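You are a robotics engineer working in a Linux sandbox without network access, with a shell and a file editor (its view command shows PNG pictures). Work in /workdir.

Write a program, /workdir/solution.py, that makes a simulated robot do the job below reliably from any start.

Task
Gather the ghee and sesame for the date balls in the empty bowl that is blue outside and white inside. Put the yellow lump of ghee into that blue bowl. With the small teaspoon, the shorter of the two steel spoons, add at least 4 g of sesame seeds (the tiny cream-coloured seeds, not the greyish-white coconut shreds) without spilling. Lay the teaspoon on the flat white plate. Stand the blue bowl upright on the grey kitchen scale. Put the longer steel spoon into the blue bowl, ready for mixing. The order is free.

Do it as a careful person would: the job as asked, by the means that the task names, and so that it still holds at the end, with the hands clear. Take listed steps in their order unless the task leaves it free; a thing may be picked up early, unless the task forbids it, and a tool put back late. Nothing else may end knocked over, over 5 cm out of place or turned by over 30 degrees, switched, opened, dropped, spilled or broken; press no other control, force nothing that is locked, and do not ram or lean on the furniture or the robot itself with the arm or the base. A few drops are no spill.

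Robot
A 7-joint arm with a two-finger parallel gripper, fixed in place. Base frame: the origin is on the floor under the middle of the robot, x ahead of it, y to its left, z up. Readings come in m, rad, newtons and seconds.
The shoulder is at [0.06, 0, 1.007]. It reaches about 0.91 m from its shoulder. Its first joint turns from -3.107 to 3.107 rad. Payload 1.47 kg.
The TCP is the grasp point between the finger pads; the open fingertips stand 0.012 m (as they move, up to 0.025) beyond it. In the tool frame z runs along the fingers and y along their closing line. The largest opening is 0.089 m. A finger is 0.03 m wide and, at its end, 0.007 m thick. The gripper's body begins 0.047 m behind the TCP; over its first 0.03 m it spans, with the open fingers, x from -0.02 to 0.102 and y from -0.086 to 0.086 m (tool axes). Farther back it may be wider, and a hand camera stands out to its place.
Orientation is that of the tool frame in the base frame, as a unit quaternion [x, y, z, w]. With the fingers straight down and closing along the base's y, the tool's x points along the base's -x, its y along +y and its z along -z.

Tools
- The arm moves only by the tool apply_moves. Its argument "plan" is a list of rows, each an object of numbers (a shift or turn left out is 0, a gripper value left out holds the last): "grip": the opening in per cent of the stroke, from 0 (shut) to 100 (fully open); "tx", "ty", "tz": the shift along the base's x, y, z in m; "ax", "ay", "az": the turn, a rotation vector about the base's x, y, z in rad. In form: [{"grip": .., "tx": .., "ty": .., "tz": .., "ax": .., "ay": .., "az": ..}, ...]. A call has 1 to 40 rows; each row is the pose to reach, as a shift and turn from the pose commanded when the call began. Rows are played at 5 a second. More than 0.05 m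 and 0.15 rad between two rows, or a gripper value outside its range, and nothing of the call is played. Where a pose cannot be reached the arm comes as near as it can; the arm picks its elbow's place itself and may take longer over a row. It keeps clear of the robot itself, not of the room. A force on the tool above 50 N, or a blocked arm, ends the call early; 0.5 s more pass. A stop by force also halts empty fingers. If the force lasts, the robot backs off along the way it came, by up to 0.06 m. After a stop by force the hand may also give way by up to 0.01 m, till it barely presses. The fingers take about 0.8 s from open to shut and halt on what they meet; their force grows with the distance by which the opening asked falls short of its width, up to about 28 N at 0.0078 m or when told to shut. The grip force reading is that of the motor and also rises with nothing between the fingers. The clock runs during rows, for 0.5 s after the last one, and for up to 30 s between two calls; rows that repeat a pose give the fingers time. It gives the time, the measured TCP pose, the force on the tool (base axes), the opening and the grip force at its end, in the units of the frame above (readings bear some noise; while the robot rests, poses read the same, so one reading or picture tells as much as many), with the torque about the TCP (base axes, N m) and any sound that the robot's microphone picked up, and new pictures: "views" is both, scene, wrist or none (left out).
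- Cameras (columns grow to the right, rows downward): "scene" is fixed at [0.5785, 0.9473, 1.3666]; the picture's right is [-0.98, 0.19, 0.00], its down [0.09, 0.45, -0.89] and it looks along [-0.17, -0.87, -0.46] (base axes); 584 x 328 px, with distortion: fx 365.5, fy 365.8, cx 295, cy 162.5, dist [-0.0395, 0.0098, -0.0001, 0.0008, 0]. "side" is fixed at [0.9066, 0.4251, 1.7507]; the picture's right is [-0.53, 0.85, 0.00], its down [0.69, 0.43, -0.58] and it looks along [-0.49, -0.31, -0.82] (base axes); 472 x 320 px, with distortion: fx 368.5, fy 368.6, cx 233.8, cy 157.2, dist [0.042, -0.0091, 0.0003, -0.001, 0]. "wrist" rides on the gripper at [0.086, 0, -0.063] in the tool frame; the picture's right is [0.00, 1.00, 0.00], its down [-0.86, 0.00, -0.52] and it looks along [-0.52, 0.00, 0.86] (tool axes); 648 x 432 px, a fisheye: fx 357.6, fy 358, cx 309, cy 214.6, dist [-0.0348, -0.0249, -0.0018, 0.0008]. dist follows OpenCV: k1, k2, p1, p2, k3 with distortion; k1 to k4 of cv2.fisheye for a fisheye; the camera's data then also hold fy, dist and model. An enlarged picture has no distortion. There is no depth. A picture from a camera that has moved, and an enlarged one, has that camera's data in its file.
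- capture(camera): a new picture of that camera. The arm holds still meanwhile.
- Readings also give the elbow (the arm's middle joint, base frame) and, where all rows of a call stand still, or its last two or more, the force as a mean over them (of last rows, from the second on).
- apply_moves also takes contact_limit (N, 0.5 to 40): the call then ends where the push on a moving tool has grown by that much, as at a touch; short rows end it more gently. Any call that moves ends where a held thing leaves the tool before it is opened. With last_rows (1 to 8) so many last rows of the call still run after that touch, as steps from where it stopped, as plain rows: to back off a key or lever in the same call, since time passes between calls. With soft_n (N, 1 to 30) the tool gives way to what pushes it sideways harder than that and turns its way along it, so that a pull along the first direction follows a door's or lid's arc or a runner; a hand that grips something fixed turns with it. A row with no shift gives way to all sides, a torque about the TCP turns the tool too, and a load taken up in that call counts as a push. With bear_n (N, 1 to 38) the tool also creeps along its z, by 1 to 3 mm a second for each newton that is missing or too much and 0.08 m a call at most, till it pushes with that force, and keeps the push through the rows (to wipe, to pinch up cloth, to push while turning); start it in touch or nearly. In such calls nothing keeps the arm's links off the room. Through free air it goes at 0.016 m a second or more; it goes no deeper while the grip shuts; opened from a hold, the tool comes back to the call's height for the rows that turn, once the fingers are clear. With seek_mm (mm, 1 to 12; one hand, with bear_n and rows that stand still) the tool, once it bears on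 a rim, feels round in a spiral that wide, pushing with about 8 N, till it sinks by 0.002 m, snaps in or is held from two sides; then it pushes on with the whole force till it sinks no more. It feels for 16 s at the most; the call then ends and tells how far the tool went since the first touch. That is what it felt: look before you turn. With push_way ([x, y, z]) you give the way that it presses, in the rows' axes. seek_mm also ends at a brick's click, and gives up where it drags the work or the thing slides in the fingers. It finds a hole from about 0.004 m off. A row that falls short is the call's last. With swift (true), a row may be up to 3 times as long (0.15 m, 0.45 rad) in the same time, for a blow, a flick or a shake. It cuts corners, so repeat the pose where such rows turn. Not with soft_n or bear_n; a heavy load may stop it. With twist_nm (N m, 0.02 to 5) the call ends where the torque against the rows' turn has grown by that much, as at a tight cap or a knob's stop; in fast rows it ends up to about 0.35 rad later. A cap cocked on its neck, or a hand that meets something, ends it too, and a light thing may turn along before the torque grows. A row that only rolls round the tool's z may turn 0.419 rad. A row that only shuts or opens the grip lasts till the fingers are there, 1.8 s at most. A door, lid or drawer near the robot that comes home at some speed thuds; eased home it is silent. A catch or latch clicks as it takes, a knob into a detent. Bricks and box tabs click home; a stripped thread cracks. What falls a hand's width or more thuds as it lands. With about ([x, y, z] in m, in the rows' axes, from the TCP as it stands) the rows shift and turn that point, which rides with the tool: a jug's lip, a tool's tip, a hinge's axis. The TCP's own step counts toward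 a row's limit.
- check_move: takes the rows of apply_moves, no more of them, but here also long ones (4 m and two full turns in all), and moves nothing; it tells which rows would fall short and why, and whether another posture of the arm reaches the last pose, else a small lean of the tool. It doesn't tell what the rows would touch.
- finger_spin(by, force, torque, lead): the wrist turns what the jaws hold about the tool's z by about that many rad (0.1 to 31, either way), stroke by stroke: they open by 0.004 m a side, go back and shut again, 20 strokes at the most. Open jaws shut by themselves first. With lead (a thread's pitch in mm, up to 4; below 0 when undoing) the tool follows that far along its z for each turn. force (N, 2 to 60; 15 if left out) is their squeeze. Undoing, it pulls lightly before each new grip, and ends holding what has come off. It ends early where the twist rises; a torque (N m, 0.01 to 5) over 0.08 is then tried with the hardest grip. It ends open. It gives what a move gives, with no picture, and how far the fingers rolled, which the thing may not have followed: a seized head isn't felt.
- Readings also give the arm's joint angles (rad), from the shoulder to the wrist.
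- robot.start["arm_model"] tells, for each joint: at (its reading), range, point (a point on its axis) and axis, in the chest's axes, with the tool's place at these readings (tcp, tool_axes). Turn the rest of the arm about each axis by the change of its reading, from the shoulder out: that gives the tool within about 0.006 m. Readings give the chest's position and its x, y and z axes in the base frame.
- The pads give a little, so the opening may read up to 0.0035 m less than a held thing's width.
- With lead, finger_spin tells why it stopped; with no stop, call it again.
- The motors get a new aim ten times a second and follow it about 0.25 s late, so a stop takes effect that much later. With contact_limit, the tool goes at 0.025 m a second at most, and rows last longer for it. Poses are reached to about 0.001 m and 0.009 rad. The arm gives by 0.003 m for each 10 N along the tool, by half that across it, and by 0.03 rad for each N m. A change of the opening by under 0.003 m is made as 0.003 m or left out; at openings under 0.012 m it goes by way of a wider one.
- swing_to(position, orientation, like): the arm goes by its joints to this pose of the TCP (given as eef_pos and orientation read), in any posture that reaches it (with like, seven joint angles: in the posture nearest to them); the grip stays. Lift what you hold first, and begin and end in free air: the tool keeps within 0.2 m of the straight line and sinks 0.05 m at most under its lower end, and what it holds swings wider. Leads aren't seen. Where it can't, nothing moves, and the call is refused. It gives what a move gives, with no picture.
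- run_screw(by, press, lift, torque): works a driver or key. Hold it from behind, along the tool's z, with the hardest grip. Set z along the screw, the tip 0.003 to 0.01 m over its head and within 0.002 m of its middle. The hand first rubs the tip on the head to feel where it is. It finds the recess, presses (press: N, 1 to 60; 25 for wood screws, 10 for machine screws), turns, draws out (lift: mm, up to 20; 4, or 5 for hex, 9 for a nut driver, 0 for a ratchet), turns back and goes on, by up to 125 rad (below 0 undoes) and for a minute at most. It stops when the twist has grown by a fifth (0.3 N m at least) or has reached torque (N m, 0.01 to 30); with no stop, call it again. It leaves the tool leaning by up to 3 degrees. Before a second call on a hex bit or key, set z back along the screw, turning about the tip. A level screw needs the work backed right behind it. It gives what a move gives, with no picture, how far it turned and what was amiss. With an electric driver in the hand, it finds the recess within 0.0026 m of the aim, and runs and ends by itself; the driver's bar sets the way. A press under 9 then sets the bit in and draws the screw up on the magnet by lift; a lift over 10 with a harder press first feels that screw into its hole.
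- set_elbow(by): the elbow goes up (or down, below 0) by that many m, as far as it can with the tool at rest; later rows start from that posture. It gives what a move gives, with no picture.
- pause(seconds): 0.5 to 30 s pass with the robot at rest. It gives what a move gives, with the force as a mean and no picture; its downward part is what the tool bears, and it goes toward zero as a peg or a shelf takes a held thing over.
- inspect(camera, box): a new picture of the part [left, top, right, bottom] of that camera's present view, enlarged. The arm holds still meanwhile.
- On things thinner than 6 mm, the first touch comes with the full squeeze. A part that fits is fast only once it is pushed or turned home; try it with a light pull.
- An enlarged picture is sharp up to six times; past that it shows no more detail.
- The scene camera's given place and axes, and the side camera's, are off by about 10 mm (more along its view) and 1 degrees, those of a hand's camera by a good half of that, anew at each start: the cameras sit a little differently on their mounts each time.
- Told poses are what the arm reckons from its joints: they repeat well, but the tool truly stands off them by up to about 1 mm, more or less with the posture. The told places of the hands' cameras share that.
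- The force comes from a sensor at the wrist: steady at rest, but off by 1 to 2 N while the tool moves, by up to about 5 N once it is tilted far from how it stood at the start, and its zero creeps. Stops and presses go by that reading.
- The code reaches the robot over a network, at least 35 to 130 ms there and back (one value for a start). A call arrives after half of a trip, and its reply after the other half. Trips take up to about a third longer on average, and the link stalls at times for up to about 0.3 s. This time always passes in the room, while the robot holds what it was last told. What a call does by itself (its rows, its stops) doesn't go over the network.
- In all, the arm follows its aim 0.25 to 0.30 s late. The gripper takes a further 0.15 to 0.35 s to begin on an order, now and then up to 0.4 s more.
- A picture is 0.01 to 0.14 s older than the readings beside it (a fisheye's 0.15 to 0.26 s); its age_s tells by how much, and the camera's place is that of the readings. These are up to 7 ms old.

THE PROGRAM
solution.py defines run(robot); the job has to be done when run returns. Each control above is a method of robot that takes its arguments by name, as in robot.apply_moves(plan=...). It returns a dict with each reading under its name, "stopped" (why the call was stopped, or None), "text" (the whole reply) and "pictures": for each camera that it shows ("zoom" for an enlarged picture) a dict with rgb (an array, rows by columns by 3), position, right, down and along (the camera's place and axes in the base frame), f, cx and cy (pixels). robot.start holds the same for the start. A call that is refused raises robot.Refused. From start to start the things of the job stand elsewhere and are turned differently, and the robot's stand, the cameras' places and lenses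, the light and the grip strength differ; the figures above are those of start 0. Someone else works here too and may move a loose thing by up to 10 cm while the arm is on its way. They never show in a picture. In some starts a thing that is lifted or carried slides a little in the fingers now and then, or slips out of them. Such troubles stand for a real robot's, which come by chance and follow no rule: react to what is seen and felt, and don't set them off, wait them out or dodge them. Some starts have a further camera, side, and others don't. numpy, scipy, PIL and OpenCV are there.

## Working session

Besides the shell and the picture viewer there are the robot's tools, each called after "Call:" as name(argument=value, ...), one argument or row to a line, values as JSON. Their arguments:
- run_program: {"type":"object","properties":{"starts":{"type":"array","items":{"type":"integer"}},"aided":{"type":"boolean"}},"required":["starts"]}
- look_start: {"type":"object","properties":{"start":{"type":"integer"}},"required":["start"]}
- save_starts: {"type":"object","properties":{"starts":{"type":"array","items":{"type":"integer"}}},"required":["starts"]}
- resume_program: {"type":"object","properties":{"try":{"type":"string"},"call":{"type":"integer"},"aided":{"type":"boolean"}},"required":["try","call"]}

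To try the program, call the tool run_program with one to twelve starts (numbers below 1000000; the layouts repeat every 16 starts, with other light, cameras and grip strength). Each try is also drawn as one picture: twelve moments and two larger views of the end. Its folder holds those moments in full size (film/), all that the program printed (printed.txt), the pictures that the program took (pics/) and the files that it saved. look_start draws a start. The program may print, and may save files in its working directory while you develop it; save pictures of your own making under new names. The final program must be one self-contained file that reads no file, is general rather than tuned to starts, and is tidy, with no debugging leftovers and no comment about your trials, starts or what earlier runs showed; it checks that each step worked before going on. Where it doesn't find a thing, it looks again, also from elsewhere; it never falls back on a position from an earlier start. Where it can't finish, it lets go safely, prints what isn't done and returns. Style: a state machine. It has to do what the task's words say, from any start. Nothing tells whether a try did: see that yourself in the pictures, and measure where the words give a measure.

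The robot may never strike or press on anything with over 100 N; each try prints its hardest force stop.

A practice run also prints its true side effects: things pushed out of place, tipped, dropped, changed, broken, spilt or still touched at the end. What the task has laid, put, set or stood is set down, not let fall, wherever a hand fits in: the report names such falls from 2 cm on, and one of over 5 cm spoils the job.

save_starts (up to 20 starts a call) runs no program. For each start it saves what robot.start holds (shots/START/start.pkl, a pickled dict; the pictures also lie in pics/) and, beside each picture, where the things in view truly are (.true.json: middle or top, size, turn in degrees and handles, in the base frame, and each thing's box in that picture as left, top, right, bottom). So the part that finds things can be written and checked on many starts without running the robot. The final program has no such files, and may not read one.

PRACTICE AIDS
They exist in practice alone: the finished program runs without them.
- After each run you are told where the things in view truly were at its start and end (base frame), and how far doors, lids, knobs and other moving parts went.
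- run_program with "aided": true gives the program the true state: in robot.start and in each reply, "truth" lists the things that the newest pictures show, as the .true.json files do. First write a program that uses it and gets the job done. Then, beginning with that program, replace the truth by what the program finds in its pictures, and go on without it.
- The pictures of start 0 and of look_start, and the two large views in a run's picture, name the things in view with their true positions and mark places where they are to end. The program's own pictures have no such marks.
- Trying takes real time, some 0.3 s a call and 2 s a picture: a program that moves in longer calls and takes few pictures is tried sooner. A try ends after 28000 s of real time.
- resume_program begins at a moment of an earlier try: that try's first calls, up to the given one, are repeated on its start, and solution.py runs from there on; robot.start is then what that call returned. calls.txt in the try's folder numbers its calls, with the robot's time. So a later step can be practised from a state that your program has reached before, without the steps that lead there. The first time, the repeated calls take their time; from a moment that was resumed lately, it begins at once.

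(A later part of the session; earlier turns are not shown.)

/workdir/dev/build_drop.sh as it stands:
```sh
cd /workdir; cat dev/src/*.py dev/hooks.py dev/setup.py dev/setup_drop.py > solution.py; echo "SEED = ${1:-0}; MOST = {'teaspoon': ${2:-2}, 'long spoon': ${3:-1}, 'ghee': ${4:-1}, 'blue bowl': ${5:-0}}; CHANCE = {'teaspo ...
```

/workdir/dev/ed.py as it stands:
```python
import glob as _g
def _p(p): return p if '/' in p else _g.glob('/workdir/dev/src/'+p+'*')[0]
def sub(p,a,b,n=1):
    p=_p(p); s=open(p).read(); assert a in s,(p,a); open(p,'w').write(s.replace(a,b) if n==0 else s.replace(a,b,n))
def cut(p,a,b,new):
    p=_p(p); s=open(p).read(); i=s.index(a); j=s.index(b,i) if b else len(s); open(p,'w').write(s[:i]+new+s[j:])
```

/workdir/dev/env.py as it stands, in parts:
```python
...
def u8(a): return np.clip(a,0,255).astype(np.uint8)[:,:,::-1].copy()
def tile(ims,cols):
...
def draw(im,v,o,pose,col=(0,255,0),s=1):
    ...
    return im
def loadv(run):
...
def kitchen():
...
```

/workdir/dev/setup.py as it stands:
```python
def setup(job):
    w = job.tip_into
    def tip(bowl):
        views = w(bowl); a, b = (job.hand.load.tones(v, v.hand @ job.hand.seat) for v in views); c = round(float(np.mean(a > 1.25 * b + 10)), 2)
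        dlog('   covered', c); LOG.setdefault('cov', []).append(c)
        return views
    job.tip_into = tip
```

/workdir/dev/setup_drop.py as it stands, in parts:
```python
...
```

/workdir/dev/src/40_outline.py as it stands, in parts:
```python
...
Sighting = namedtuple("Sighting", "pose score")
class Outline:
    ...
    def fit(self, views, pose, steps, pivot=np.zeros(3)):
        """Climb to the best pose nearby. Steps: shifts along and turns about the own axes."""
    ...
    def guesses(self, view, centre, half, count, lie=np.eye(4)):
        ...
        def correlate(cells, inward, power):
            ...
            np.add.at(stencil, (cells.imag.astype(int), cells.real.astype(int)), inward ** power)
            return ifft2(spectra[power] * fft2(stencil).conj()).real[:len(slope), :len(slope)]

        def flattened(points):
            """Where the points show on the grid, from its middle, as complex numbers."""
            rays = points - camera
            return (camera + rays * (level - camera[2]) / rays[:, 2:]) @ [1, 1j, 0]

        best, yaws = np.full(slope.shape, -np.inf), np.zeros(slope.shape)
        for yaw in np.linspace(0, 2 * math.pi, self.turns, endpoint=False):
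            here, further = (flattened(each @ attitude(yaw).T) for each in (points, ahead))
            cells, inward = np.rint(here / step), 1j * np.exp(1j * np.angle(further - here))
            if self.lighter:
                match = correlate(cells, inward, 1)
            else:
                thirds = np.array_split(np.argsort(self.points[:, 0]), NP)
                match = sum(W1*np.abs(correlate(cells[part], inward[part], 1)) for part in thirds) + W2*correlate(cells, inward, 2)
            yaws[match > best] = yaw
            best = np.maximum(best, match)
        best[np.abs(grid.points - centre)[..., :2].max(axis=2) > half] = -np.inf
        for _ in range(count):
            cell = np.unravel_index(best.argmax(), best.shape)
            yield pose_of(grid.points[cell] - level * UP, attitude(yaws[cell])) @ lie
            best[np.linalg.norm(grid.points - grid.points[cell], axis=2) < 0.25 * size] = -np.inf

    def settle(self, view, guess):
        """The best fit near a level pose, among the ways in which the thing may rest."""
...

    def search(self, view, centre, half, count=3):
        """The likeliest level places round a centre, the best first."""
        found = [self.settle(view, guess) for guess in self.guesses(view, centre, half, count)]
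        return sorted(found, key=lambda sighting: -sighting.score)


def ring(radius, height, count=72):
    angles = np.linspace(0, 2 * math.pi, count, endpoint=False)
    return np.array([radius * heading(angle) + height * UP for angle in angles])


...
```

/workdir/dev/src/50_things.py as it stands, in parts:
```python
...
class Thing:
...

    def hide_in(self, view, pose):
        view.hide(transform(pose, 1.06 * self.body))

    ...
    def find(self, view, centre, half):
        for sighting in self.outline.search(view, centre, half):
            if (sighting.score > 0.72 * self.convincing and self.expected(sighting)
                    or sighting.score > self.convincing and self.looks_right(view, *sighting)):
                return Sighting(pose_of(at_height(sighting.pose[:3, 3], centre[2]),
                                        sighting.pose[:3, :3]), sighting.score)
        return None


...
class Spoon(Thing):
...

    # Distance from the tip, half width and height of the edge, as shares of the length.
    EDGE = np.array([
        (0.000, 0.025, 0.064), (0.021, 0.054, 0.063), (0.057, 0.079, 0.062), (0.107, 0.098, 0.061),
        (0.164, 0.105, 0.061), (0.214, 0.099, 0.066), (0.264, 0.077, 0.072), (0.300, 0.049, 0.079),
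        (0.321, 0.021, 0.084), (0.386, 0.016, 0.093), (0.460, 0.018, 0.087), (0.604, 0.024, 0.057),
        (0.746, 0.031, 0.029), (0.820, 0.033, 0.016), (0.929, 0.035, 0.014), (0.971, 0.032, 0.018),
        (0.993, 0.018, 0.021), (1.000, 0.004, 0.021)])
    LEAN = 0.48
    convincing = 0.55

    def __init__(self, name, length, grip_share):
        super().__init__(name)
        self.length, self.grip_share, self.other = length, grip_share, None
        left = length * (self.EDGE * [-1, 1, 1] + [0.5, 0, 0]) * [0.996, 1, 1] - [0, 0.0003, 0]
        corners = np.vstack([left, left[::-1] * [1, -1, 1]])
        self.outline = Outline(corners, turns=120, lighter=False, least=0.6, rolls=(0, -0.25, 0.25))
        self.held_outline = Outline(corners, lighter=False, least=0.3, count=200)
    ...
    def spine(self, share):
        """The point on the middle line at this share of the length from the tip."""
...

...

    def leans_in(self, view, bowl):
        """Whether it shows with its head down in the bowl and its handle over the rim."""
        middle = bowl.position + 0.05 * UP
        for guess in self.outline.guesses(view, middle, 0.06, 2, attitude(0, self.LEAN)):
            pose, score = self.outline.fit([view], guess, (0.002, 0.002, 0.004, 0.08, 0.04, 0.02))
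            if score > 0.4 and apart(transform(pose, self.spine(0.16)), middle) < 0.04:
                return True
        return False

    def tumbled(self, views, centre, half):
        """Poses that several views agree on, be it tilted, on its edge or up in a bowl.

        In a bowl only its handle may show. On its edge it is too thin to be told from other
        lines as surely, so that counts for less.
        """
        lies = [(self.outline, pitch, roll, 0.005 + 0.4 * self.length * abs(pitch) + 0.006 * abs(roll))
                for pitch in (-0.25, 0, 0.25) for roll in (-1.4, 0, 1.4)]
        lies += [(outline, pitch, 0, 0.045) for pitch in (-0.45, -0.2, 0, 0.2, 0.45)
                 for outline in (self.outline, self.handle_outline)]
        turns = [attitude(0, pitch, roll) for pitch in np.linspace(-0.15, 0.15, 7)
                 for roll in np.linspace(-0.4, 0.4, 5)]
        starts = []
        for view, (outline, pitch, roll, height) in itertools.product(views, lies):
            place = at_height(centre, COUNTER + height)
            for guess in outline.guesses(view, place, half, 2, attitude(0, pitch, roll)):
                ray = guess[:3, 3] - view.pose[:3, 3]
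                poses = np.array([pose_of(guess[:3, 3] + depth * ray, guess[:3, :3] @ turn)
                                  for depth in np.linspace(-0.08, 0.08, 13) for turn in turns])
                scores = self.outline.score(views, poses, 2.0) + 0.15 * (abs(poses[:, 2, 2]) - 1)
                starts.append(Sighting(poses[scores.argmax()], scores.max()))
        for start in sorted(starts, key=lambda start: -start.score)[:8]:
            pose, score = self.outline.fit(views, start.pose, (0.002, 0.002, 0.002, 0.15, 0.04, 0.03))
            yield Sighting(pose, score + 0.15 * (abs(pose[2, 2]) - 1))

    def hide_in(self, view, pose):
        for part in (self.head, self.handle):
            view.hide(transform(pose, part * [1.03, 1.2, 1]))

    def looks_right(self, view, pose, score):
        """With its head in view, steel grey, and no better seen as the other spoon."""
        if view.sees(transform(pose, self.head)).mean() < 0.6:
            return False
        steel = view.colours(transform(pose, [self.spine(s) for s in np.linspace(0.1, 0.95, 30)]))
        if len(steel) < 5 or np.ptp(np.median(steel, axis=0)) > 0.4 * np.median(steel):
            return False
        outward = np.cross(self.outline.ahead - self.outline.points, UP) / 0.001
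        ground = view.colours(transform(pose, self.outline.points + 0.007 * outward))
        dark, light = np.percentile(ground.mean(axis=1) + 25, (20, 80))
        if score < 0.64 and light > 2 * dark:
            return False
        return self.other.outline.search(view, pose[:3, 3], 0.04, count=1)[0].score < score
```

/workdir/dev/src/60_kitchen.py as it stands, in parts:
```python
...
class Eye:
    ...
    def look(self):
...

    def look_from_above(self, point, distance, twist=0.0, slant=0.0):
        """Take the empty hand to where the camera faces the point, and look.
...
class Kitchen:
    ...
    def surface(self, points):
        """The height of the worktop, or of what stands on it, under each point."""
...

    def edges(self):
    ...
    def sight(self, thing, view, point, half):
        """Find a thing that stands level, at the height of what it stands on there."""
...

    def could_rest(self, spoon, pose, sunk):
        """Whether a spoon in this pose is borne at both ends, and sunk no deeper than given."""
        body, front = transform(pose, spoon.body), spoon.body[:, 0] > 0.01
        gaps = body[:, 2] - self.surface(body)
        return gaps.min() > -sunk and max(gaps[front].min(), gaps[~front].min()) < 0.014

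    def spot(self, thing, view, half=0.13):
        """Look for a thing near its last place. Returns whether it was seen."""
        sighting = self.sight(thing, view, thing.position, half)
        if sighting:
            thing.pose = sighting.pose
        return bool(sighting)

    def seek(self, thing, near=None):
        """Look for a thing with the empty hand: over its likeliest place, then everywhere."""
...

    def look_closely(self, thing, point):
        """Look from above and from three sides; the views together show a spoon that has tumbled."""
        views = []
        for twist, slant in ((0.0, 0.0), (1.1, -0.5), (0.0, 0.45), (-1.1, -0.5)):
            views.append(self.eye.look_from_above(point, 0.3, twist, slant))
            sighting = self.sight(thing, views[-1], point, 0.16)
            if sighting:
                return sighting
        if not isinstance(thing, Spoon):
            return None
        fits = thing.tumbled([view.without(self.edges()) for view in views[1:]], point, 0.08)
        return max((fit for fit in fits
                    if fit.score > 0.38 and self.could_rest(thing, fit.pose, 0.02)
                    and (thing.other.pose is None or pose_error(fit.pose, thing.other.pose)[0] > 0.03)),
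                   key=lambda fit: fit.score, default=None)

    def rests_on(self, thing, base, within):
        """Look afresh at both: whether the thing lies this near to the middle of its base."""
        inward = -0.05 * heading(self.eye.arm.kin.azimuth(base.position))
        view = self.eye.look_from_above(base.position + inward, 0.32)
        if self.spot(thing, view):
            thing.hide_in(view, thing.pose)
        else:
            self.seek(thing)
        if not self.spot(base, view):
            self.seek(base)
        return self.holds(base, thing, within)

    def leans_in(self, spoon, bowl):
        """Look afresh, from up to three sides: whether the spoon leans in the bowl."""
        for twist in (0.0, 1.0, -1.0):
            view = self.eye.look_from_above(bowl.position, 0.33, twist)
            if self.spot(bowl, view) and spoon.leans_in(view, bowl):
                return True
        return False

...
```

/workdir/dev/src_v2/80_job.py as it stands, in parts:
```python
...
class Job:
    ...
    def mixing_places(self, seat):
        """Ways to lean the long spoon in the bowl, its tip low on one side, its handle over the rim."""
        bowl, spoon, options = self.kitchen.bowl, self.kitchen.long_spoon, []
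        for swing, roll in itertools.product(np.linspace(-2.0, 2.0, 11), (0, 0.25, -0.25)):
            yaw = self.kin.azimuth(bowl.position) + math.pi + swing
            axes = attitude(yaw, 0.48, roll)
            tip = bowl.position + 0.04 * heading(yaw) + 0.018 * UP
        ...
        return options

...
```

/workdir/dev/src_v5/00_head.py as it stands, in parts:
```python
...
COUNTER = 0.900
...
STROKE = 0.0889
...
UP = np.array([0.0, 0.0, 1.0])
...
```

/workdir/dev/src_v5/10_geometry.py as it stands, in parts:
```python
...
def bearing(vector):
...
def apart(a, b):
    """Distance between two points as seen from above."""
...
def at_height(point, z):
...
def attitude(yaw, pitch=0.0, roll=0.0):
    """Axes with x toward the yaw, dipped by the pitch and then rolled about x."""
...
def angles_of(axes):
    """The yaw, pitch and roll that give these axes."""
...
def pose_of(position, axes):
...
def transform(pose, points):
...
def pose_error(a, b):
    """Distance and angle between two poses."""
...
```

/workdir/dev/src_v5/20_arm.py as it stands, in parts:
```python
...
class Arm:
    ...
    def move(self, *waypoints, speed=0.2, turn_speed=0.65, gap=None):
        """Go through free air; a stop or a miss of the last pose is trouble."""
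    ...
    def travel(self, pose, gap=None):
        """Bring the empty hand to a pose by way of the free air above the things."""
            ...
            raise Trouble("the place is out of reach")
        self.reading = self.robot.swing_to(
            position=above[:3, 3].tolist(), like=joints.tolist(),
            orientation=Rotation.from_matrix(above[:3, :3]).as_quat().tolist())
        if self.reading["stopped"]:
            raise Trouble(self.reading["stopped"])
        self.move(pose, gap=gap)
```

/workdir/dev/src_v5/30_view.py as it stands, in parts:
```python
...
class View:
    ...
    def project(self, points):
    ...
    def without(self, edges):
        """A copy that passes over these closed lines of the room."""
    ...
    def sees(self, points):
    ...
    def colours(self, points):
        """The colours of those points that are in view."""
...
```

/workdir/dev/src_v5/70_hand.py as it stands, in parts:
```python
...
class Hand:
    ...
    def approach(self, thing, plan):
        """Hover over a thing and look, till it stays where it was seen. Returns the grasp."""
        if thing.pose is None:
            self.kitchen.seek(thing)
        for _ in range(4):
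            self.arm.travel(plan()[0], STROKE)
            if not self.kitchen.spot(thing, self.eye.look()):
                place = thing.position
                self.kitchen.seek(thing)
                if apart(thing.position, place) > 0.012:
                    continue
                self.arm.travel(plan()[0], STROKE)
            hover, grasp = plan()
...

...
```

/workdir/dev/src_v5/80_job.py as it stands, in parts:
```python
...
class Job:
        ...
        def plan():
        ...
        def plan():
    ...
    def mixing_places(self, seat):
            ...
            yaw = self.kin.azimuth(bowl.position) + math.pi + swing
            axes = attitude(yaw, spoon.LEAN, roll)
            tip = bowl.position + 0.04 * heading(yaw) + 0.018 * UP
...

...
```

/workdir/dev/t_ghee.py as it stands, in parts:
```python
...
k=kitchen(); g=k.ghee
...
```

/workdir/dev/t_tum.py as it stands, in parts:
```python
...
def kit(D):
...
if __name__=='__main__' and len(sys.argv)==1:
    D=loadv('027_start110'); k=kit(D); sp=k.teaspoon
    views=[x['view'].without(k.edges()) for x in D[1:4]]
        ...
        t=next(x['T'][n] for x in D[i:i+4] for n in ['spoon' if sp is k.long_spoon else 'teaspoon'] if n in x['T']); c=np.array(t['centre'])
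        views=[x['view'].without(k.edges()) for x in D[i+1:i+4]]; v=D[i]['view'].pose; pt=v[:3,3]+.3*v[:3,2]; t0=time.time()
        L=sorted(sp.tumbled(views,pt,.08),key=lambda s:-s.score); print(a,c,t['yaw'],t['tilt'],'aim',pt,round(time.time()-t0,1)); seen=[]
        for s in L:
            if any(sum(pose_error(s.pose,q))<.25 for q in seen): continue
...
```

```bash
cd /workdir; python - <<'E'
exec(open('dev/ed.py').read())
cut('40','                thirds = np','            yaws[match','''                match = correlate(cells, inward, 2) + 0.7 * sum(
                    np.abs(correlate(cells[part], inward[part], 1)) for part in thirds)
''')
sub('40','''        best, yaws = np.full(slope.shape, -np.inf), np.zeros(slope.shape)
''','''        # Each third of a shiny thing may be lighter or darker than what lies round it.
        thirds = np.array_split(np.argsort(points[:, 0]), 3)
        best, yaws = np.full(slope.shape, -np.inf), np.zeros(slope.shape)
''')
cut('40','    def search(','def ring(','''    def search(self, view, centre, half, count=3, last=None):
        """The likeliest level places round a centre, the last known one among them; best first."""
        guesses = list(self.guesses(view, centre, half, count))
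        if last is not None and apart(last[:3, 3], centre) < half:
            guesses.append(pose_of(at_height(last[:3, 3], centre[2]), attitude(bearing(last[:3, 0]))))
        return sorted((self.settle(view, guess) for guess in guesses), key=lambda fit: -fit.score)


''')
sub('50','in self.outline.search(view, centre, half):','in self.outline.search(view, centre, half, last=self.pose):')
sub('50','    LEAN = 0.48\n','')
cut('50','    def leans_in','    def hide_in(self, view, pose):\n        for part','''    def leans_in(self, view, bowl):
        """Whether it shows with its head down in the bowl and its handle over the rim."""
        axes, head, middle = attitude(0, 0.43), self.spine(0.16), bowl.position + 0.033 * UP
        for guess in self.outline.guesses(view, middle, 0.04, 3, pose_of(-axes @ head, axes)):
            pose, score = self.outline.fit([view], guess, (0.002, 0.002, 0.004, 0.08, 0.04, 0.02))
            if score > 0.42 and apart(transform(pose, head), middle) < 0.04:
                return True
        return False

    def tumbled(self, views, centre, half):
        """Poses that several views agree on, be it tilted, on its edge or up in a bowl.

        In a bowl only its handle may show. On its edge it is too thin to be told from other
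        lines as surely, so that counts for less.
        """
        def credit(poses, scores):
            return scores + 0.15 * (abs(poses[..., 2, 2]) - 1)

        lies = [(self.outline, pitch, roll, 0.005 + 0.4 * self.length * abs(pitch) + 0.006 * abs(roll))
                for pitch in (-0.25, 0, 0.25) for roll in (-1.4, 0, 1.4)]
        lies += [(outline, pitch, 0, 0.043) for pitch in (-0.45, -0.2, 0, 0.25, 0.45, 0.65)
                 for outline in (self.outline, self.handle_outline)]
        turns = [attitude(0, pitch, roll) for pitch in np.linspace(-0.15, 0.15, 7)
                 for roll in np.linspace(-0.4, 0.4, 5)]
        starts = [] if self.pose is None else [Sighting(self.pose, 1.0)]
        for view, (outline, pitch, roll, height) in itertools.product(views, lies):
            lie = pose_of(height * UP, attitude(0, pitch, roll))
            for guess in outline.guesses(view, at_height(centre, COUNTER), half, 2, lie):
                ray = guess[:3, 3] - view.pose[:3, 3]
                poses = np.array([pose_of(guess[:3, 3] + depth * ray, guess[:3, :3] @ turn)
                                  for depth in np.linspace(-0.08, 0.08, 13) for turn in turns])
                scores = credit(poses, self.outline.score(views, poses, 2.0))
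                starts.append(Sighting(poses[scores.argmax()], scores.max()))
        for start in sorted(starts, key=lambda start: -start.score)[:12]:
            pose, score = self.outline.fit(views, start.pose, (0.002, 0.002, 0.002, 0.15, 0.04, 0.03))
            if any(self.is_steel(view, pose) for view in views):
                yield Sighting(pose, credit(pose, score))

    def is_steel(self, view, pose):
        steel = view.colours(transform(pose, [self.spine(s) for s in np.linspace(0.1, 0.95, 30)]))
        return len(steel) > 4 and np.ptp(np.median(steel, axis=0)) < 0.4 * np.median(steel)

''')
cut('50','        if view.sees(transform(pose, self.head)).mean() < 0.6:','        outward =','''        if view.sees(transform(pose, self.head)).mean() < 0.6 or not self.is_steel(view, pose):
            return False
''')
sub('80','attitude(yaw, spoon.LEAN, roll)','attitude(yaw, 0.48, roll)')
cut('60','    def could_rest','    def spot(','''    def could_rest(self, spoon, pose, sunk):
        """Whether a spoon in this pose is borne at both ends, and sunk no deeper than given.

        Face up it may lie on food; on its edge it has to touch what is known to be there.
        """
        body, front = transform(pose, spoon.body), spoon.body[:, 0] > 0.01
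        gaps, most = body[:, 2] - self.surface(body), 0.008 + 0.016 * abs(pose[2, 2])
        return gaps.min() > -sunk and max(gaps[front].min(), gaps[~front].min()) < most

''')
cut('60','    def look_closely','    def rests_on','''    def look_closely(self, thing, point):
        """Look from above and from two sides; the views together show a spoon that has tumbled."""
        views = []
        for twist, slant in ((0.0, 0.0), (1.1, -0.4), (-1.1, -0.4)):
            views.append(self.eye.look_from_above(at_height(point, COUNTER + 0.02), 0.3, twist, slant))
            sighting = self.sight(thing, views[-1], point, 0.16)
            if sighting:
                return sighting
        if not isinstance(thing, Spoon):
            return None
        fits = thing.tumbled([view.without(self.edges()) for view in views], point, 0.08)
        return max((fit for fit in fits if fit.score > 0.38 and self.could_rest(thing, fit.pose, 0.02)
                    and (thing.other.pose is None or pose_error(fit.pose, thing.other.pose)[0] > 0.03)),
                   key=lambda fit: fit.score - apart(fit.pose[:3, 3], point), default=None)

''')
sub('20','''        self.reading = self.robot.swing_to(
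            position=above[:3, 3].tolist(), like=joints.tolist(),
            orientation=Rotation.from_matrix(above[:3, :3]).as_quat().tolist())
        if self.reading["stopped"]:
''','''        try:
            self.reading = self.robot.swing_to(
                position=above[:3, 3].tolist(), like=joints.tolist(),
                orientation=Rotation.from_matrix(above[:3, :3]).as_quat().tolist())
        except self.robot.Refused:
            self.move(above)
        if self.reading["stopped"]:
''')
s=open('dev/t_tum.py').read().replace("D[i+1:i+4]]","(D[i:i+2]+D[i+3:i+4] if run<'029' else D[i:i+3])]").replace("pt=v[:3,3]+.3*v[:3,2]","pt=v[:3,3]+v[:3,2]*(v[2,3]-.91)/-v[2,2]").replace("for s in L:","for s in L[:8]:"); open('dev/t_tum.py','w').write(s)
E
(OMP_NUM_THREADS=1 python dev/t_tum.py 027_start110:0 025_start114:0 026_start119:0 027_start110:5  028_start110:14 > /tmp/1.txt &  OMP_NUM_THREADS=1 python dev/t_tum.py 028_start117:13 028_start122:26 028_start122:31 028_start122:15 028_start120:36:l > /tmp/2.txt; wait); cat /tmp/1.txt /tmp/2.txt
```

```text
027_start110:0 [0.631 0.17  0.947] 107.0 18 aim [0.6306 0.1747 0.91  ] 24.8
    0.44 [ 0.002 -0.006 -0.   ] [110.  21.   8.] True
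025_start114:0 [0.403 0.417 0.918] -82.0 85 aim [0.4118 0.3895 0.91  ] 23.3
    0.51 [-0.001 -0.003  0.   ] [-81.   0. -97.] True
    0.47 [ 0.002 -0.005  0.002] [-82.  13. -89.] True
    0.47 [ 0.006 -0.024 -0.003] [103.   6.  87.] False
026_start119:0 [0.276 0.296 0.92 ] 145.0 12 aim [0.2949 0.2753 0.91  ] 25.2
    0.55 [-0.    -0.001  0.001] [145.   5.   9.] True
027_start110:5 [0.631 0.17  0.947] 107.0 17 aim [0.7301 0.2454 0.91  ] 25.3
    0.61 [ 0.139  0.148 -0.019] [84. 16. 73.] False
    0.59 [ 0.139  0.123 -0.021] [-97. -22. 105.] True
    0.57 [ 0.137  0.148 -0.012] [ 90. -10.  75.] False
    0.55 [ 0.139  0.118 -0.02 ] [-93.  -3. 101.] False
028_start110:14 [0.386 0.094 0.95 ] 125.0 38 aim [0.3883 0.0987 0.91  ] 26.1
    0.45 [0.001 0.001 0.003] [123.  35.  -8.] True
    0.36 [-0.026 -0.098 -0.053] [132.   2. -72.] True
    0.36 [-0.002  0.001 -0.011] [127.  40.  22.] True
028_start117:13 [0.429 0.114 0.96 ] 94.0 33 aim [0.4302 0.1073 0.91  ] 24.3
    0.32 [-0.015 -0.095 -0.06 ] [-33. -13.  53.] True
    0.28 [-0.012 -0.099 -0.051] [130.  -7. -75.] True
    0.28 [ 0.019  0.004 -0.015] [-97. -16.  -4.] False
    0.27 [ 0.001  0.003 -0.004] [87. 21. 16.] True
    0.27 [ 0.032  0.037 -0.013] [-74. -33.   9.] False
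028_start122:26 [0.673 0.14  0.946] 103.0 17 aim [0.6711 0.1336 0.91  ] 23.3
    0.42 [ 0.001 -0.003  0.001] [104.  18.   3.] True
    0.37 [ 0.002 -0.008 -0.005] [104.  26. -10.] True
028_start122:31 [0.673 0.14  0.946] 103.0 17 aim [0.6727 0.1287 0.91  ] 25.7
    0.44 [ 0.003 -0.005 -0.006] [102.  28. -12.] False
028_start122:15 [0.667 0.104 0.936] 98.0 26 aim [0.6688 0.0972 0.91  ] 24.8
    0.66 [ 0.001 -0.003  0.001] [ 98. -28.   1.] True
028_start120:36:l [0.475 0.378 0.93 ] -149.0 18 aim [0.4733 0.3748 0.91  ] 26.1
    0.67 [ 0.    -0.001 -0.002] [-149.   17.   -0.] True
```

```bash
cd /workdir; python - <<'E'
exec(open('dev/ed.py').read())
cut('50','    def tumbled','    def is_steel','''    def tumbled(self, views, centre, half):
        """Poses that several views agree on, be it tilted, on its edge or up in a bowl.

        In a bowl only its handle may show. On its edge it is too thin to be told from other
        lines as surely, so that counts for less.
        """
        def credit(poses, scores):
            return scores + 0.15 * (abs(poses[..., 2, 2]) - 1)

        lies = [(self.outline, pose_of(0.015 * UP, attitude(0, 0, roll))) for roll in (-1.4, 1.4)]
        lies += [(outline, pose_of(height * UP, attitude(0, pitch)))
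                 for pitch, height in ((-0.4, 0.03), (0, 0.01), (0.3, 0.035), (0.6, 0.045))
                 for outline in (self.outline, self.handle_outline)]
        guesses = [(view.pose[:3, 3], guess) for view in views for outline, lie in lies
                   for guess in outline.guesses(view, at_height(centre, COUNTER), half, 3, lie)]
        lines = filter(None, itertools.starmap(shared_line, itertools.permutations(guesses, 2)))
        starts = [] if self.pose is None else [Sighting(self.pose, 1.0)]
        for origin, yaw, pitch in lines:
            if apart(origin, centre) < 2 * half and abs(origin[2] - COUNTER - 0.04) < 0.05:
                poses = np.array([pose_of(origin, attitude(yaw, pitch, roll))
                                  for roll in (-1.4, -0.4, 0, 0.4, 1.4)])
                scores = credit(poses, self.outline.score(views, poses, 2.0))
                starts.append(Sighting(poses[scores.argmax()], scores.max()))
        for start in sorted(starts, key=lambda start: -start.score)[:15]:
            pose, score = self.outline.fit(views, start.pose, (0.002, 0.002, 0.002, 0.15, 0.04, 0.03))
            if any(self.is_steel(view, pose) for view in views):
                yield Sighting(pose, credit(pose, score))

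''')
sub('40','def ring(','''def shared_line(first, second):
    """Origin, yaw and pitch of the x axis on which two (camera place, pose) guesses agree."""
    (eye, pose), (other_eye, other) = first, second
    ray = pose[:3, 3] - eye
    normal = np.cross(other[:3, 3] - other_eye, other[:3, 0])
    along = np.cross(np.cross(ray, pose[:3, 0]), normal)
    along *= np.sign(along @ pose[:3, 0]) / (np.linalg.norm(along) + 1e-12)
    if eye is other_eye or min(along @ pose[:3, 0], along @ other[:3, 0]) < 0.9:
        return None
    depth = (other_eye - eye) @ normal / (ray @ normal + 1e-12)
    return eye + depth * ray, bearing(along), -math.asin(along[2])


def ring(''')
sub('40','if eye is other_eye or min','if apart(eye, other_eye) < 0.02 or min')
E
(OMP_NUM_THREADS=1 python dev/t_tum.py 027_start110:0 025_start114:0 026_start119:0 027_start110:5  028_start110:14 > /tmp/1.txt &  OMP_NUM_THREADS=1 python dev/t_tum.py 028_start117:13 028_start122:26 028_start122:31 028_start122:15 028_start120:36:l > /tmp/2.txt; wait); cat /tmp/1.txt /tmp/2.txt
```

```text
027_start110:0 [0.631 0.17  0.947] 107.0 18 aim [0.6306 0.1747 0.91  ] 17.7
    0.44 [ 0.002 -0.006 -0.   ] [110.  21.   8.] True
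025_start114:0 [0.403 0.417 0.918] -82.0 85 aim [0.4118 0.3895 0.91  ] 17.7
    0.52 [0.001 0.002 0.004] [-80.  10. -85.] True
    0.43 [0.004 0.008 0.001] [ 99.  -0. -33.] True
026_start119:0 [0.276 0.296 0.92 ] 145.0 12 aim [0.2949 0.2753 0.91  ] 16.2
    0.55 [-0.    -0.001  0.001] [145.   5.   9.] True
027_start110:5 [0.631 0.17  0.947] 107.0 17 aim [0.7301 0.2454 0.91  ] 19.2
    0.58 [ 0.137  0.15  -0.008] [88.  0. 75.] False
    0.51 [ 0.115  0.108 -0.006] [-144.    2.  -90.] False
028_start110:14 [0.386 0.094 0.95 ] 125.0 38 aim [0.3883 0.0987 0.91  ] 15.7
    0.45 [0.001 0.001 0.003] [123.  35.  -8.] True
028_start117:13 [0.429 0.114 0.96 ] 94.0 33 aim [0.4302 0.1073 0.91  ] 16.9
    0.39 [ 0.024 -0.141 -0.068] [133.  10. -72.] False
    0.27 [ 0.028  0.008 -0.004] [68.  2. -7.] False
    0.26 [ 0.019 -0.002 -0.01 ] [-98. -11. -31.] False
    0.26 [ 0.023 -0.003 -0.001] [-106.  -16.  -17.] False
    0.25 [ 0.029  0.008 -0.005] [ 67.  24. -10.] False
028_start122:26 [0.673 0.14  0.946] 103.0 17 aim [0.6711 0.1336 0.91  ] 17.1
    0.42 [ 0.002 -0.004 -0.   ] [104.  20.  -1.] True
    0.4 [ 0.003 -0.007  0.003] [102.   8.  -9.] True
028_start122:31 [0.673 0.14  0.946] 103.0 17 aim [0.6727 0.1287 0.91  ] 17.5
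    0.44 [ 0.003 -0.005 -0.007] [102.  27. -12.] False
    0.42 [ 0.002 -0.007 -0.011] [105.  27.   4.] False
    0.42 [ 0.003 -0.006 -0.001] [102.   2.  -4.] True
028_start122:15 [0.667 0.104 0.936] 98.0 26 aim [0.6688 0.0972 0.91  ] 16.8
    0.66 [ 0.001 -0.003  0.001] [ 98. -28.   1.] True
028_start120:36:l [0.475 0.378 0.93 ] -149.0 18 aim [0.4733 0.3748 0.91  ] 15.8
    0.67 [ 0.    -0.001 -0.002] [-149.   17.   -0.] True
```

```bash
cd /workdir; cat > /tmp/a.py <<'E'
import sys; sys.argv=['a','b'][:1]+[]; __name__='x'
exec(open('/workdir/dev/t_tum.py').read())
D=loadv('028_start117'); k=kit(D); sp=k.teaspoon; print(k.bowl.position)
V=[D[j]['view'].without(k.edges()) for j in (13,14,16)]; t=D[13]['T']['teaspoon']; ax=attitude(math.radians(t['yaw']),math.radians(t['tilt'])); p=pose_of(np.array(t['centre'])-ax@[0,0,.007],ax)
f=sp.outline.fit(V,p,(0.002,0.002,0.002,0.15,0.04,0.03)); print(f.score,f.pose[:3,3],angles_of(f.pose[:3,:3]),[sp.outline.score([v],f.pose) for v in V],sp.outline.score(V,f.pose,2.0)); ims=[]
for v in V:
    im=cv2.resize(u8(v.rgb),None,fx=2,fy=2); draw(im,v,sp.outline,f.pose,s=2); c=(2*v.project(p[:3,3])).astype(int); ims.append(im[max(0,c[1]-190):c[1]+190,c[0]-190:c[0]+190])
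    for o in (sp.outline,sp.handle_outline):
        print([(np.round(g[:2,3],3).tolist(),round(bearing(g[:3,0]),2)) for g in o.guesses(v,np.array([.43,.107,.9]),.08,3,pose_of(.045*UP,attitude(0,.6)))])
cv2.imwrite('v/m.jpg',tile(ims,3))
E
python /tmp/a.py
```

```text
[0.384 0.147 0.9  ]
0.34280858990755503 [0.4331 0.1104 0.9523] [ 1.5726  0.5305 -0.1761] [np.float64(0.3048952568779386), np.float64(0.3098822728927293), np.float64(0.42414505853389894)] 0.3488609463693607
[([0.428, 0.027], 2.36), ([0.45, 0.099], -1.78), ([0.466, 0.135], -1.73)]
[([0.406, 0.051], 2.41), ([0.426, 0.033], 2.36), ([0.458, 0.113], 1.15)]
[([0.456, 0.175], -1.1), ([0.468, 0.129], -1.62), ([0.458, 0.107], -1.62)]
[([0.458, 0.125], -1.57), ([0.462, 0.161], -1.36), ([0.456, 0.037], 2.67)]
[([0.442, 0.091], 1.36), ([0.454, 0.107], 1.41), ([0.418, 0.065], -2.78)]
[([0.454, 0.119], 1.47), ([0.444, 0.091], 1.31), ([0.43, 0.069], -2.46)]
```

View /workdir/v/m.jpg

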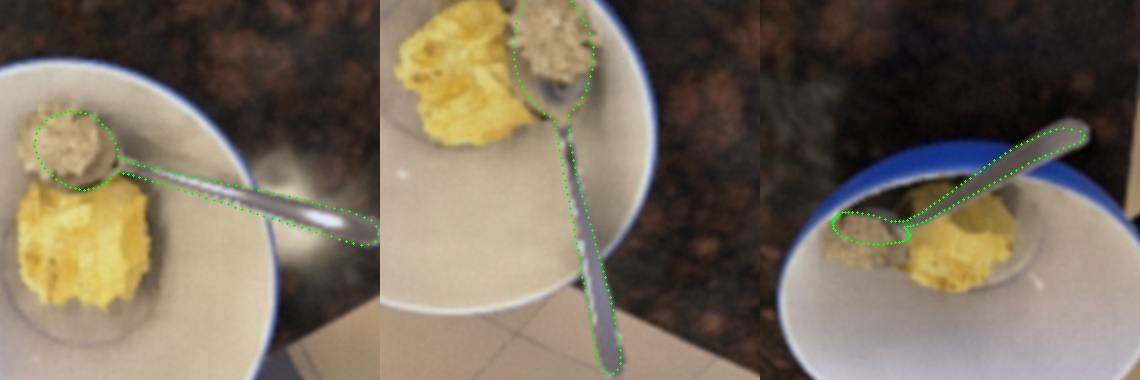

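```bash
cd /workdir; python - <<'E'
exec(open('dev/ed.py').read())
sub('60','((0.0, 0.0), (1.1, -0.4), (-1.1, -0.4))','((0.0, 0.0), (2.1, -0.4), (-2.1, -0.4))')
sub('60','fit.score > 0.38','fit.score > 0.35')
cut('70','        if thing.pose is None:\n            self.kitchen.seek(thing)\n        for _ in range(4):','            if not self.kitchen.spot(thing, self.eye.look())','''        if thing.pose is None:
            self.kitchen.seek(thing)
        for _ in range(4):
            try:
                hover = plan()[0]
            except Trouble:
                thing.pose = None
                raise
            self.arm.travel(hover, STROKE)
''')
E
sed -i "s/'teaspoon': 0.2,/'teaspoon': 0.25,/" dev/build_drop.sh; bash dev/build_drop.sh 0 2 0 0
```

```text
(no output)
```

Call:
run_program(
  starts=[122,110,117,123,124],
  aided=true,
)

```text
start 122: the program ran to its end; ended at 806 s after 341 calls; force stops 0; side effects: none; picture: runs/029_start122/film.png
truly, at the start (base frame, m): ghee lump middle [0.284, 0.283, 0.919]; cereal bowl middle [0.496, 0.089, 0.934], turned 49.0 degrees; teaspoon middle [0.518, 0.482, 0.907], turned 38.0 degrees; sesame bowl middle [0.653, 0.178, 0.925], turned -45.0 degrees; side plate middle [0.283, 0.283, 0.91], turned -45.0 degrees; kitchen scale pan top [0.39, 0.562, 0.918], turned -41.0 degrees; spoon middle [0.673, -0.028, 0.909], turned 157.0 degrees; walnut half middle [0.562, 0.236, 0.93], turned -54.0 degrees; walnut half middle [0.561, 0.255, 0.933], turned -46.0 degrees; walnut piece middle [0.544, 0.268, 0.929], turned -42.0 degrees; walnut piece middle [0.582, 0.227, 0.927], turned -21.0 degrees; walnut piece middle [0.539, 0.284, 0.932], turned -19.0 degrees; walnut half middle [0.585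, 0.245, 0.932], turned -54.0 degrees; walnut piece middle [0.557, 0.282, 0.927], turned -20.0 degrees; walnut piece middle [0.578, 0.27, 0.929], turned -52.0 degrees; walnut bowl middle [0.576, 0.264, 0.925], turned -45.0 degrees
truly, at the end (base frame, m): ghee lump middle [0.396, 0.572, 0.939]; cereal bowl middle [0.388, 0.558, 0.952], turned 103.0 degrees; teaspoon middle [0.283, 0.282, 0.913], turned 142.0 degrees; sesame bowl middle [0.653, 0.178, 0.925], turned -45.0 degrees; side plate middle [0.283, 0.283, 0.91], turned -45.0 degrees; kitchen scale pan top [0.39, 0.562, 0.918], turned -41.0 degrees; spoon middle [0.409, 0.595, 0.975], turned -120.0 degrees; kitchen scale middle [0.378, 0.548, 0.909], turned -41.0 degrees; kitchen scale tare button middle [0.363, 0.447, 0.919], slid to -0.0 (shut 0.0, open 0.002); grinder lid middle [0.622, 0.75, 1.093], turned -45.0 degrees; pulse key middle [0.559, 0.687, 0.931], slid to -0.0 (shut 0.0, open 0.002); pistachio bowl middle [0.596, 0.378, 0.925], turned -45.0 degrees; grinder jug middle [0.637, 0.735, 1.029], turned -45.0 degrees; walnut piece middle [0.539, 0.284, 0.932], turned -19.0 degrees; walnut piece middle [0.579, 0.305, 0.931], turned -45.0 degrees; walnut piece middle [0.568, 0.292, 0.927], turned -46.0 degrees
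truly, parts that move: kitchen scale tare button slides from 0 (shut) to 2 (open) mm: -0 at the start, -0 to -0 on the way, -0 at the end; pulse key slides from 0 (shut) to 2 (open) mm: -0 at the start, -0 to -0 on the way, -0 at the end
DROP teaspoon pour 136.5 [0.498, 0.049, 1.007] low 0.058 seeds True
Trouble in pour: the held thing left the tool
Trouble in take_teaspoon: the fingers missed the teaspoon
Trouble in take_teaspoon: the fingers missed the teaspoon
Trouble in take_teaspoon: the fingers missed the teaspoon
DROP teaspoon take_teaspoon 424.0 [0.526, 0.049, 0.988] low 0.076 seeds True
Trouble in take_teaspoon: the held thing left the tool
Trouble in take_long_spoon: the fingers missed the long spoon
Trouble in take_long_spoon: stopped in row 6: the held thing left the tool; the commanded pose is now the measured one
The job is done.
tries [1, 6, 1, 3] scoops 3 seeds 6.5 [0.0, 0.88, 0.93] t 806.3

start 110: the program ran to its end; ended at 840 s after 340 calls; force stops 0; side effects: none; picture: runs/029_start110/film.png
truly, at the start (base frame, m): ghee lump middle [0.248, 0.318, 0.919]; cereal bowl middle [0.383, 0.137, 0.934], turned -135.0 degrees; teaspoon middle [0.503, 0.493, 0.907], turned 46.0 degrees; sesame bowl middle [0.617, 0.213, 0.925], turned -45.0 degrees; side plate middle [0.247, 0.318, 0.91], turned -45.0 degrees; kitchen scale pan top [0.355, 0.597, 0.918], turned -41.0 degrees; spoon middle [0.595, -0.061, 0.909], turned 146.0 degrees; walnut half middle [0.527, 0.271, 0.93], turned -54.0 degrees; walnut half middle [0.525, 0.29, 0.933], turned -46.0 degrees; walnut piece middle [0.508, 0.303, 0.929], turned -42.0 degrees; walnut half middle [0.549, 0.281, 0.932], turned -54.0 degrees; walnut piece middle [0.504,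 0.319, 0.932], turned -19.0 degrees; walnut piece middle [0.521, 0.318, 0.927], turned -20.0 degrees; walnut bowl middle [0.54, 0.3, 0.925], turned -45.0 degrees; walnut piece middle [0.542, 0.305, 0.929], turned -52.0 degrees
truly, at the end (base frame, m): ghee lump middle [0.359, 0.614, 0.94]; cereal bowl middle [0.354, 0.598, 0.952], turned -72.0 degrees; teaspoon middle [0.248, 0.318, 0.913], turned -32.0 degrees; sesame bowl middle [0.62, 0.213, 0.925], turned -53.0 degrees; side plate middle [0.247, 0.318, 0.91], turned -45.0 degrees; kitchen scale pan top [0.355, 0.597, 0.918], turned -41.0 degrees; spoon middle [0.372, 0.636, 0.976], turned -116.0 degrees; kitchen scale middle [0.343, 0.584, 0.909], turned -41.0 degrees; kitchen scale tare button middle [0.328, 0.483, 0.919], slid to -0.0 (shut 0.0, open 0.002); grinder lid middle [0.587, 0.785, 1.093], turned -45.0 degrees; pulse key middle [0.524, 0.722, 0.931], slid to -0.0 (shut 0.0, open 0.002); grinder jug middle [0.602, 0.77, 1.029], turned -45.0 degrees; pistachio bowl middle [0.561, 0.413, 0.925], turned -45.0 degrees; walnut piece middle [0.504, 0.319, 0.932], turned -19.0 degrees; walnut piece middle [0.544, 0.34, 0.931], turned -45.0 degrees; walnut piece middle [0.532, 0.328, 0.927], turned -46.0 degrees
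truly, parts that move: kitchen scale tare button slides from 0 (shut) to 2 (open) mm: -0 at the start, -0 to -0 on the way, -0 at the end; pulse key slides from 0 (shut) to 2 (open) mm: -0 at the start, -0 to -0 on the way, -0 at the end
DROP teaspoon scoop 149.4 [0.644, 0.166, 0.971] low 0.066 seeds True
Trouble in scoop: the held thing left the tool
Trouble in take_teaspoon: the fingers missed the teaspoon
Trouble in take_teaspoon: the fingers met something on their way down
DROP teaspoon take_teaspoon 379.4 [0.638, 0.162, 0.989] low 0.085 seeds True
Trouble in take_teaspoon: the held thing left the tool
Trouble in take_teaspoon: the fingers missed the teaspoon
Trouble in take_teaspoon: the fingers missed the teaspoon
The job is done.
tries [1, 8, 1, 1] scoops 3 seeds 5.5 [0.91, 0.17, 0.74] t 839.9

start 117: the program ran to its end; ended at 295 s after 129 calls; force stops 0; side effects: teaspoon was let fall 4 cm into its place; picture: runs/029_start117/film.png
truly, at the start (base frame, m): ghee lump middle [0.284, 0.354, 0.919]; cereal bowl middle [0.384, 0.147, 0.934], turned -115.0 degrees; teaspoon middle [0.496, 0.512, 0.907], turned 32.0 degrees; sesame bowl middle [0.653, 0.249, 0.925], turned -45.0 degrees; side plate middle [0.283, 0.354, 0.91], turned -45.0 degrees; kitchen scale pan top [0.39, 0.632, 0.918], turned -41.0 degrees; spoon middle [0.728, 0.008, 0.909], turned 147.0 degrees
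truly, at the end (base frame, m): ghee lump middle [0.401, 0.149, 0.921]; cereal bowl middle [0.385, 0.146, 0.934], turned -116.0 degrees; teaspoon middle [0.624, 0.186, 0.947], turned 85.0 degrees; sesame bowl middle [0.653, 0.249, 0.925], turned -45.0 degrees; side plate middle [0.283, 0.354, 0.91], turned -45.0 degrees; kitchen scale pan top [0.39, 0.632, 0.918], turned -41.0 degrees; spoon middle [0.728, 0.008, 0.909], turned 147.0 degrees; walnut piece middle [0.611, 0.315, 0.935], turned -64.0 degrees; walnut piece middle [0.605, 0.323, 0.935], turned -31.0 degrees; walnut piece middle [0.599, 0.309, 0.929], turned -34.0 degrees; walnut half middle [0.585, 0.316, 0.932], turned -54.0 degrees; walnut piece middle [0.582, 0.298, 0.927], turned -21.0 degrees; walnut piece middle [0.593, 0.301, 0.926], turned -44.0 degrees; walnut piece middle [0.619, 0.332, 0.937], turned -36.0 degrees; walnut half middle [0.562, 0.307, 0.93], turned -54.0 degrees; walnut half middle [0.604, 0.346, 0.941], turned -46.0 degrees
truly, parts that move: kitchen scale tare button slides from 0 (shut) to 2 (open) mm: -0 at the start, -0 to -0 on the way, -0 at the end; hob power key slides from 0 (shut) to 2 (open) mm: -0 at the start, -0 to -0 on the way, -0 at the end
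DROP teaspoon pour 127.9 [0.626, 0.186, 0.989] low 0.084 seeds True
Trouble in pour: the held thing left the tool
Traceback (most recent call last):
  File "solution.py", line 1817, in run
    setup(job); job.run()
                ~~~~~~~^^
  File "solution.py", line 1389, in run
    state = state()
  File "solution.py", line 1799, in state
    try: return fn(self)
                ~~^^^^^^
  File "solution.py", line 1436, in recover
    self.kitchen.seek(lost, below)
    ~~~~~~~~~~~~~~~~~^^^^^^^^^^^^^
  File "solution.py", line 1066, in seek
    sighting = next(filter(None, self.sightings(thing, near)), None)
  File "solution.py", line 1081, in sightings
    yield from (self.look_closely(thing, dish.position) for dish in self.obstacles())
  File "solution.py", line 1081, in <genexpr>
    yield from (self.look_closely(thing, dish.position) for dish in self.obstacles())
                ~~~~~~~~~~~~~~~~~^^^^^^^^^^^^^^^^^^^^^^
  File "solution.py", line 1093, in look_closely
    fits = thing.tumbled([view.without(self.edges()) for view in views], point, 0.08)
  File "solution.py", line 1824, in tumbled
    L = sorted(_tumbled(self, views, centre, half), key=lambda s: -s.score); s = L[0]; dlog('   tumbled', round(s.score, 2), f3(s.pose[:3, 3]), f3(angles_of(s.pose[:3, :3])), versus(self.name, s.pose, MID[self.name]), 'at', f3(centre))
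                                                                                 ~^^^
IndexError: list index out of range

tries [1, 1] scoops 1 seeds 0.0 None t 293.3

start 123: the program ran to its end; ended at 227 s after 125 calls; force stops 0; side effects: teaspoon was let fall 3 cm into its place; picture: runs/029_start123/film.png
truly, at the start (base frame, m): ghee lump middle [0.284, 0.354, 0.919]; cereal bowl middle [0.511, 0.125, 0.934], turned 140.0 degrees; teaspoon middle [0.449, 0.499, 0.907], turned 49.0 degrees; sesame bowl middle [0.653, 0.249, 0.925], turned -45.0 degrees; side plate middle [0.283, 0.354, 0.91], turned -45.0 degrees; kitchen scale pan top [0.39, 0.632, 0.918], turned -41.0 degrees; spoon middle [0.67, 0.007, 0.909], turned 149.0 degrees; walnut half middle [0.562, 0.307, 0.93], turned -54.0 degrees; walnut piece middle [0.544, 0.338, 0.929], turned -42.0 degrees; walnut half middle [0.561, 0.325, 0.933], turned -46.0 degrees; walnut piece middle [0.539, 0.354, 0.932], turned -19.0 degrees; walnut half middle [0.585, 0.316, 0.932], turned -54.0 degrees; walnut piece middle [0.557, 0.353, 0.927], turned -20.0 degrees; walnut bowl middle [0.576, 0.335, 0.925], turned -45.0 degrees; walnut piece middle [0.578, 0.341, 0.929], turned -52.0 degrees; walnut piece middle [0.611, 0.315, 0.935], turned -64.0 degrees
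truly, at the end (base frame, m): ghee lump middle [0.528, 0.126, 0.922]; cereal bowl middle [0.512, 0.125, 0.934], turned 140.0 degrees; teaspoon middle [0.631, 0.288, 0.948], turned -64.0 degrees; sesame bowl middle [0.653, 0.249, 0.925], turned -45.0 degrees; side plate middle [0.283, 0.354, 0.91], turned -45.0 degrees; kitchen scale pan top [0.39, 0.632, 0.918], turned -41.0 degrees; spoon middle [0.67, 0.007, 0.909], turned 149.0 degrees; walnut piece middle [0.611, 0.315, 0.935], turned -66.0 degrees; walnut piece middle [0.605, 0.323, 0.935], turned -30.0 degrees; walnut half middle [0.584, 0.316, 0.932], turned -54.0 degrees; walnut piece middle [0.599, 0.309, 0.929], turned -32.0 degrees; walnut piece middle [0.619, 0.332, 0.936], turned -34.0 degrees; walnut half middle [0.604, 0.345, 0.941], turned -47.0 degrees; walnut half middle [0.562, 0.307, 0.93], turned -54.0 degrees; walnut piece middle [0.582, 0.298, 0.927], turned -20.0 degrees; walnut piece middle [0.593, 0.302, 0.926], turned -46.0 degrees
truly, parts that move: kitchen scale tare button slides from 0 (shut) to 2 (open) mm: -0 at the start, -0 to -0 on the way, -0 at the end
DROP teaspoon scoop 111.8 [0.441, 0.412, 0.944] low 0.045 seeds False
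Trouble in scoop: the held thing left the tool
Trouble in take_teaspoon: the fingers missed the teaspoon
Trouble in scoop: stopped in row 4: the held thing left the tool; the commanded pose is now the measured one
Trouble in take_teaspoon: stopped in row 6: the held thing left the tool; the commanded pose is now the measured one
DROP teaspoon scoop 215.8 [0.632, 0.287, 0.972] low 0.07 seeds False
Trouble in scoop: the held thing left the tool
Traceback (most recent call last):
  File "solution.py", line 1817, in run
    setup(job); job.run()
                ~~~~~~~^^
  File "solution.py", line 1389, in run
    state = state()
  File "solution.py", line 1799, in state
    try: return fn(self)
                ~~^^^^^^
  File "solution.py", line 1436, in recover
    self.kitchen.seek(lost, below)
    ~~~~~~~~~~~~~~~~~^^^^^^^^^^^^^
  File "solution.py", line 1066, in seek
    sighting = next(filter(None, self.sightings(thing, near)), None)
  File "solution.py", line 1074, in sightings
    yield self.look_closely(thing, near)
          ~~~~~~~~~~~~~~~~~^^^^^^^^^^^^^
  File "solution.py", line 1093, in look_closely
    fits = thing.tumbled([view.without(self.edges()) for view in views], point, 0.08)
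  File "solution.py", line 1824, in tumbled
    L = sorted(_tumbled(self, views, centre, half), key=lambda s: -s.score); s = L[0]; dlog('   tumbled', round(s.score, 2), f3(s.pose[:3, 3]), f3(angles_of(s.pose[:3, :3])), versus(self.name, s.pose, MID[self.name]), 'at', f3(centre))
                                                                                 ~^^^
IndexError: list index out of range

tries [1, 5] scoops 0 seeds 0.0 None t 225.1

start 124: the program ran to its end; ended at 1034 s after 432 calls; force stops 0; side effects: none; picture: runs/029_start124/film.png
truly, at the start (base frame, m): ghee lump middle [0.319, 0.248, 0.919]; cereal bowl middle [0.445, 0.062, 0.934], turned 91.0 degrees; teaspoon middle [0.532, 0.406, 0.907], turned -134.0 degrees; sesame bowl middle [0.688, 0.143, 0.925], turned -45.0 degrees; side plate middle [0.318, 0.248, 0.91], turned -45.0 degrees; kitchen scale pan top [0.425, 0.526, 0.918], turned -41.0 degrees; spoon middle [0.648, -0.075, 0.909], turned -148.0 degrees
truly, at the end (base frame, m): ghee lump middle [0.427, 0.541, 0.939]; cereal bowl middle [0.424, 0.525, 0.952], turned 166.0 degrees; teaspoon middle [0.37, 0.532, 0.973], turned -39.0 degrees; sesame bowl middle [0.688, 0.143, 0.925], turned -45.0 degrees; side plate middle [0.318, 0.248, 0.91], turned -45.0 degrees; kitchen scale pan top [0.425, 0.526, 0.918], turned -41.0 degrees; spoon middle [0.448, 0.56, 0.975], turned -122.0 degrees; kitchen scale middle [0.413, 0.513, 0.909], turned -41.0 degrees; kitchen scale tare button middle [0.399, 0.412, 0.919], slid to -0.0 (shut 0.0, open 0.002); grinder lid middle [0.657, 0.714, 1.093], turned -45.0 degrees; pulse key middle [0.594, 0.651, 0.931], slid to -0.0 (shut 0.0, open 0.002); grinder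 jug middle [0.673, 0.699, 1.029], turned -45.0 degrees; pistachio bowl middle [0.631, 0.343, 0.925], turned -45.0 degrees; walnut piece middle [0.575, 0.248, 0.932], turned -17.0 degrees; walnut piece middle [0.584, 0.254, 0.925], turned -43.0 degrees; walnut piece middle [0.614, 0.269, 0.931], turned -45.0 degrees
truly, parts that move: kitchen scale tare button slides from 0 (shut) to 2 (open) mm: -0 at the start, -0 to -0 on the way, -0 at the end; pulse key slides from 0 (shut) to 2 (open) mm: -0 at the start, -0 to -0 on the way, -0 at the end
DROP teaspoon scoop 151.1 [0.61, 0.179, 0.977] low 0.076 seeds False
Trouble in scoop: the held thing left the tool
DROP teaspoon pour 249.7 [0.412, 0.107, 0.989] low 0.088 seeds True
Trouble in pour: the held thing left the tool
Trouble in take_teaspoon: the fingers met something on their way down
Trouble in take_teaspoon: the fingers met something on their way down
Trouble in take_teaspoon: the fingers met something on their way down
Trouble in take_teaspoon: the fingers met something on their way down
Trouble in take_teaspoon: the fingers met something on their way down
Trouble in take_teaspoon: the fingers met something on their way down
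Trouble in take_teaspoon: the fingers met something on their way down
Trouble in take_teaspoon: the fingers met something on their way down
Trouble in take_teaspoon: the fingers met something on their way down
Trouble in take_teaspoon: the fingers met something on their way down
Trouble in take_teaspoon: the fingers met something on their way down
Trouble in take_teaspoon: the fingers met something on their way down
Not done: the sesame in the blue bowl; the teaspoon on the plate
tries [1, 8, 8, 1, 1] scoops 1 seeds 0.0 None t 1034.4
```

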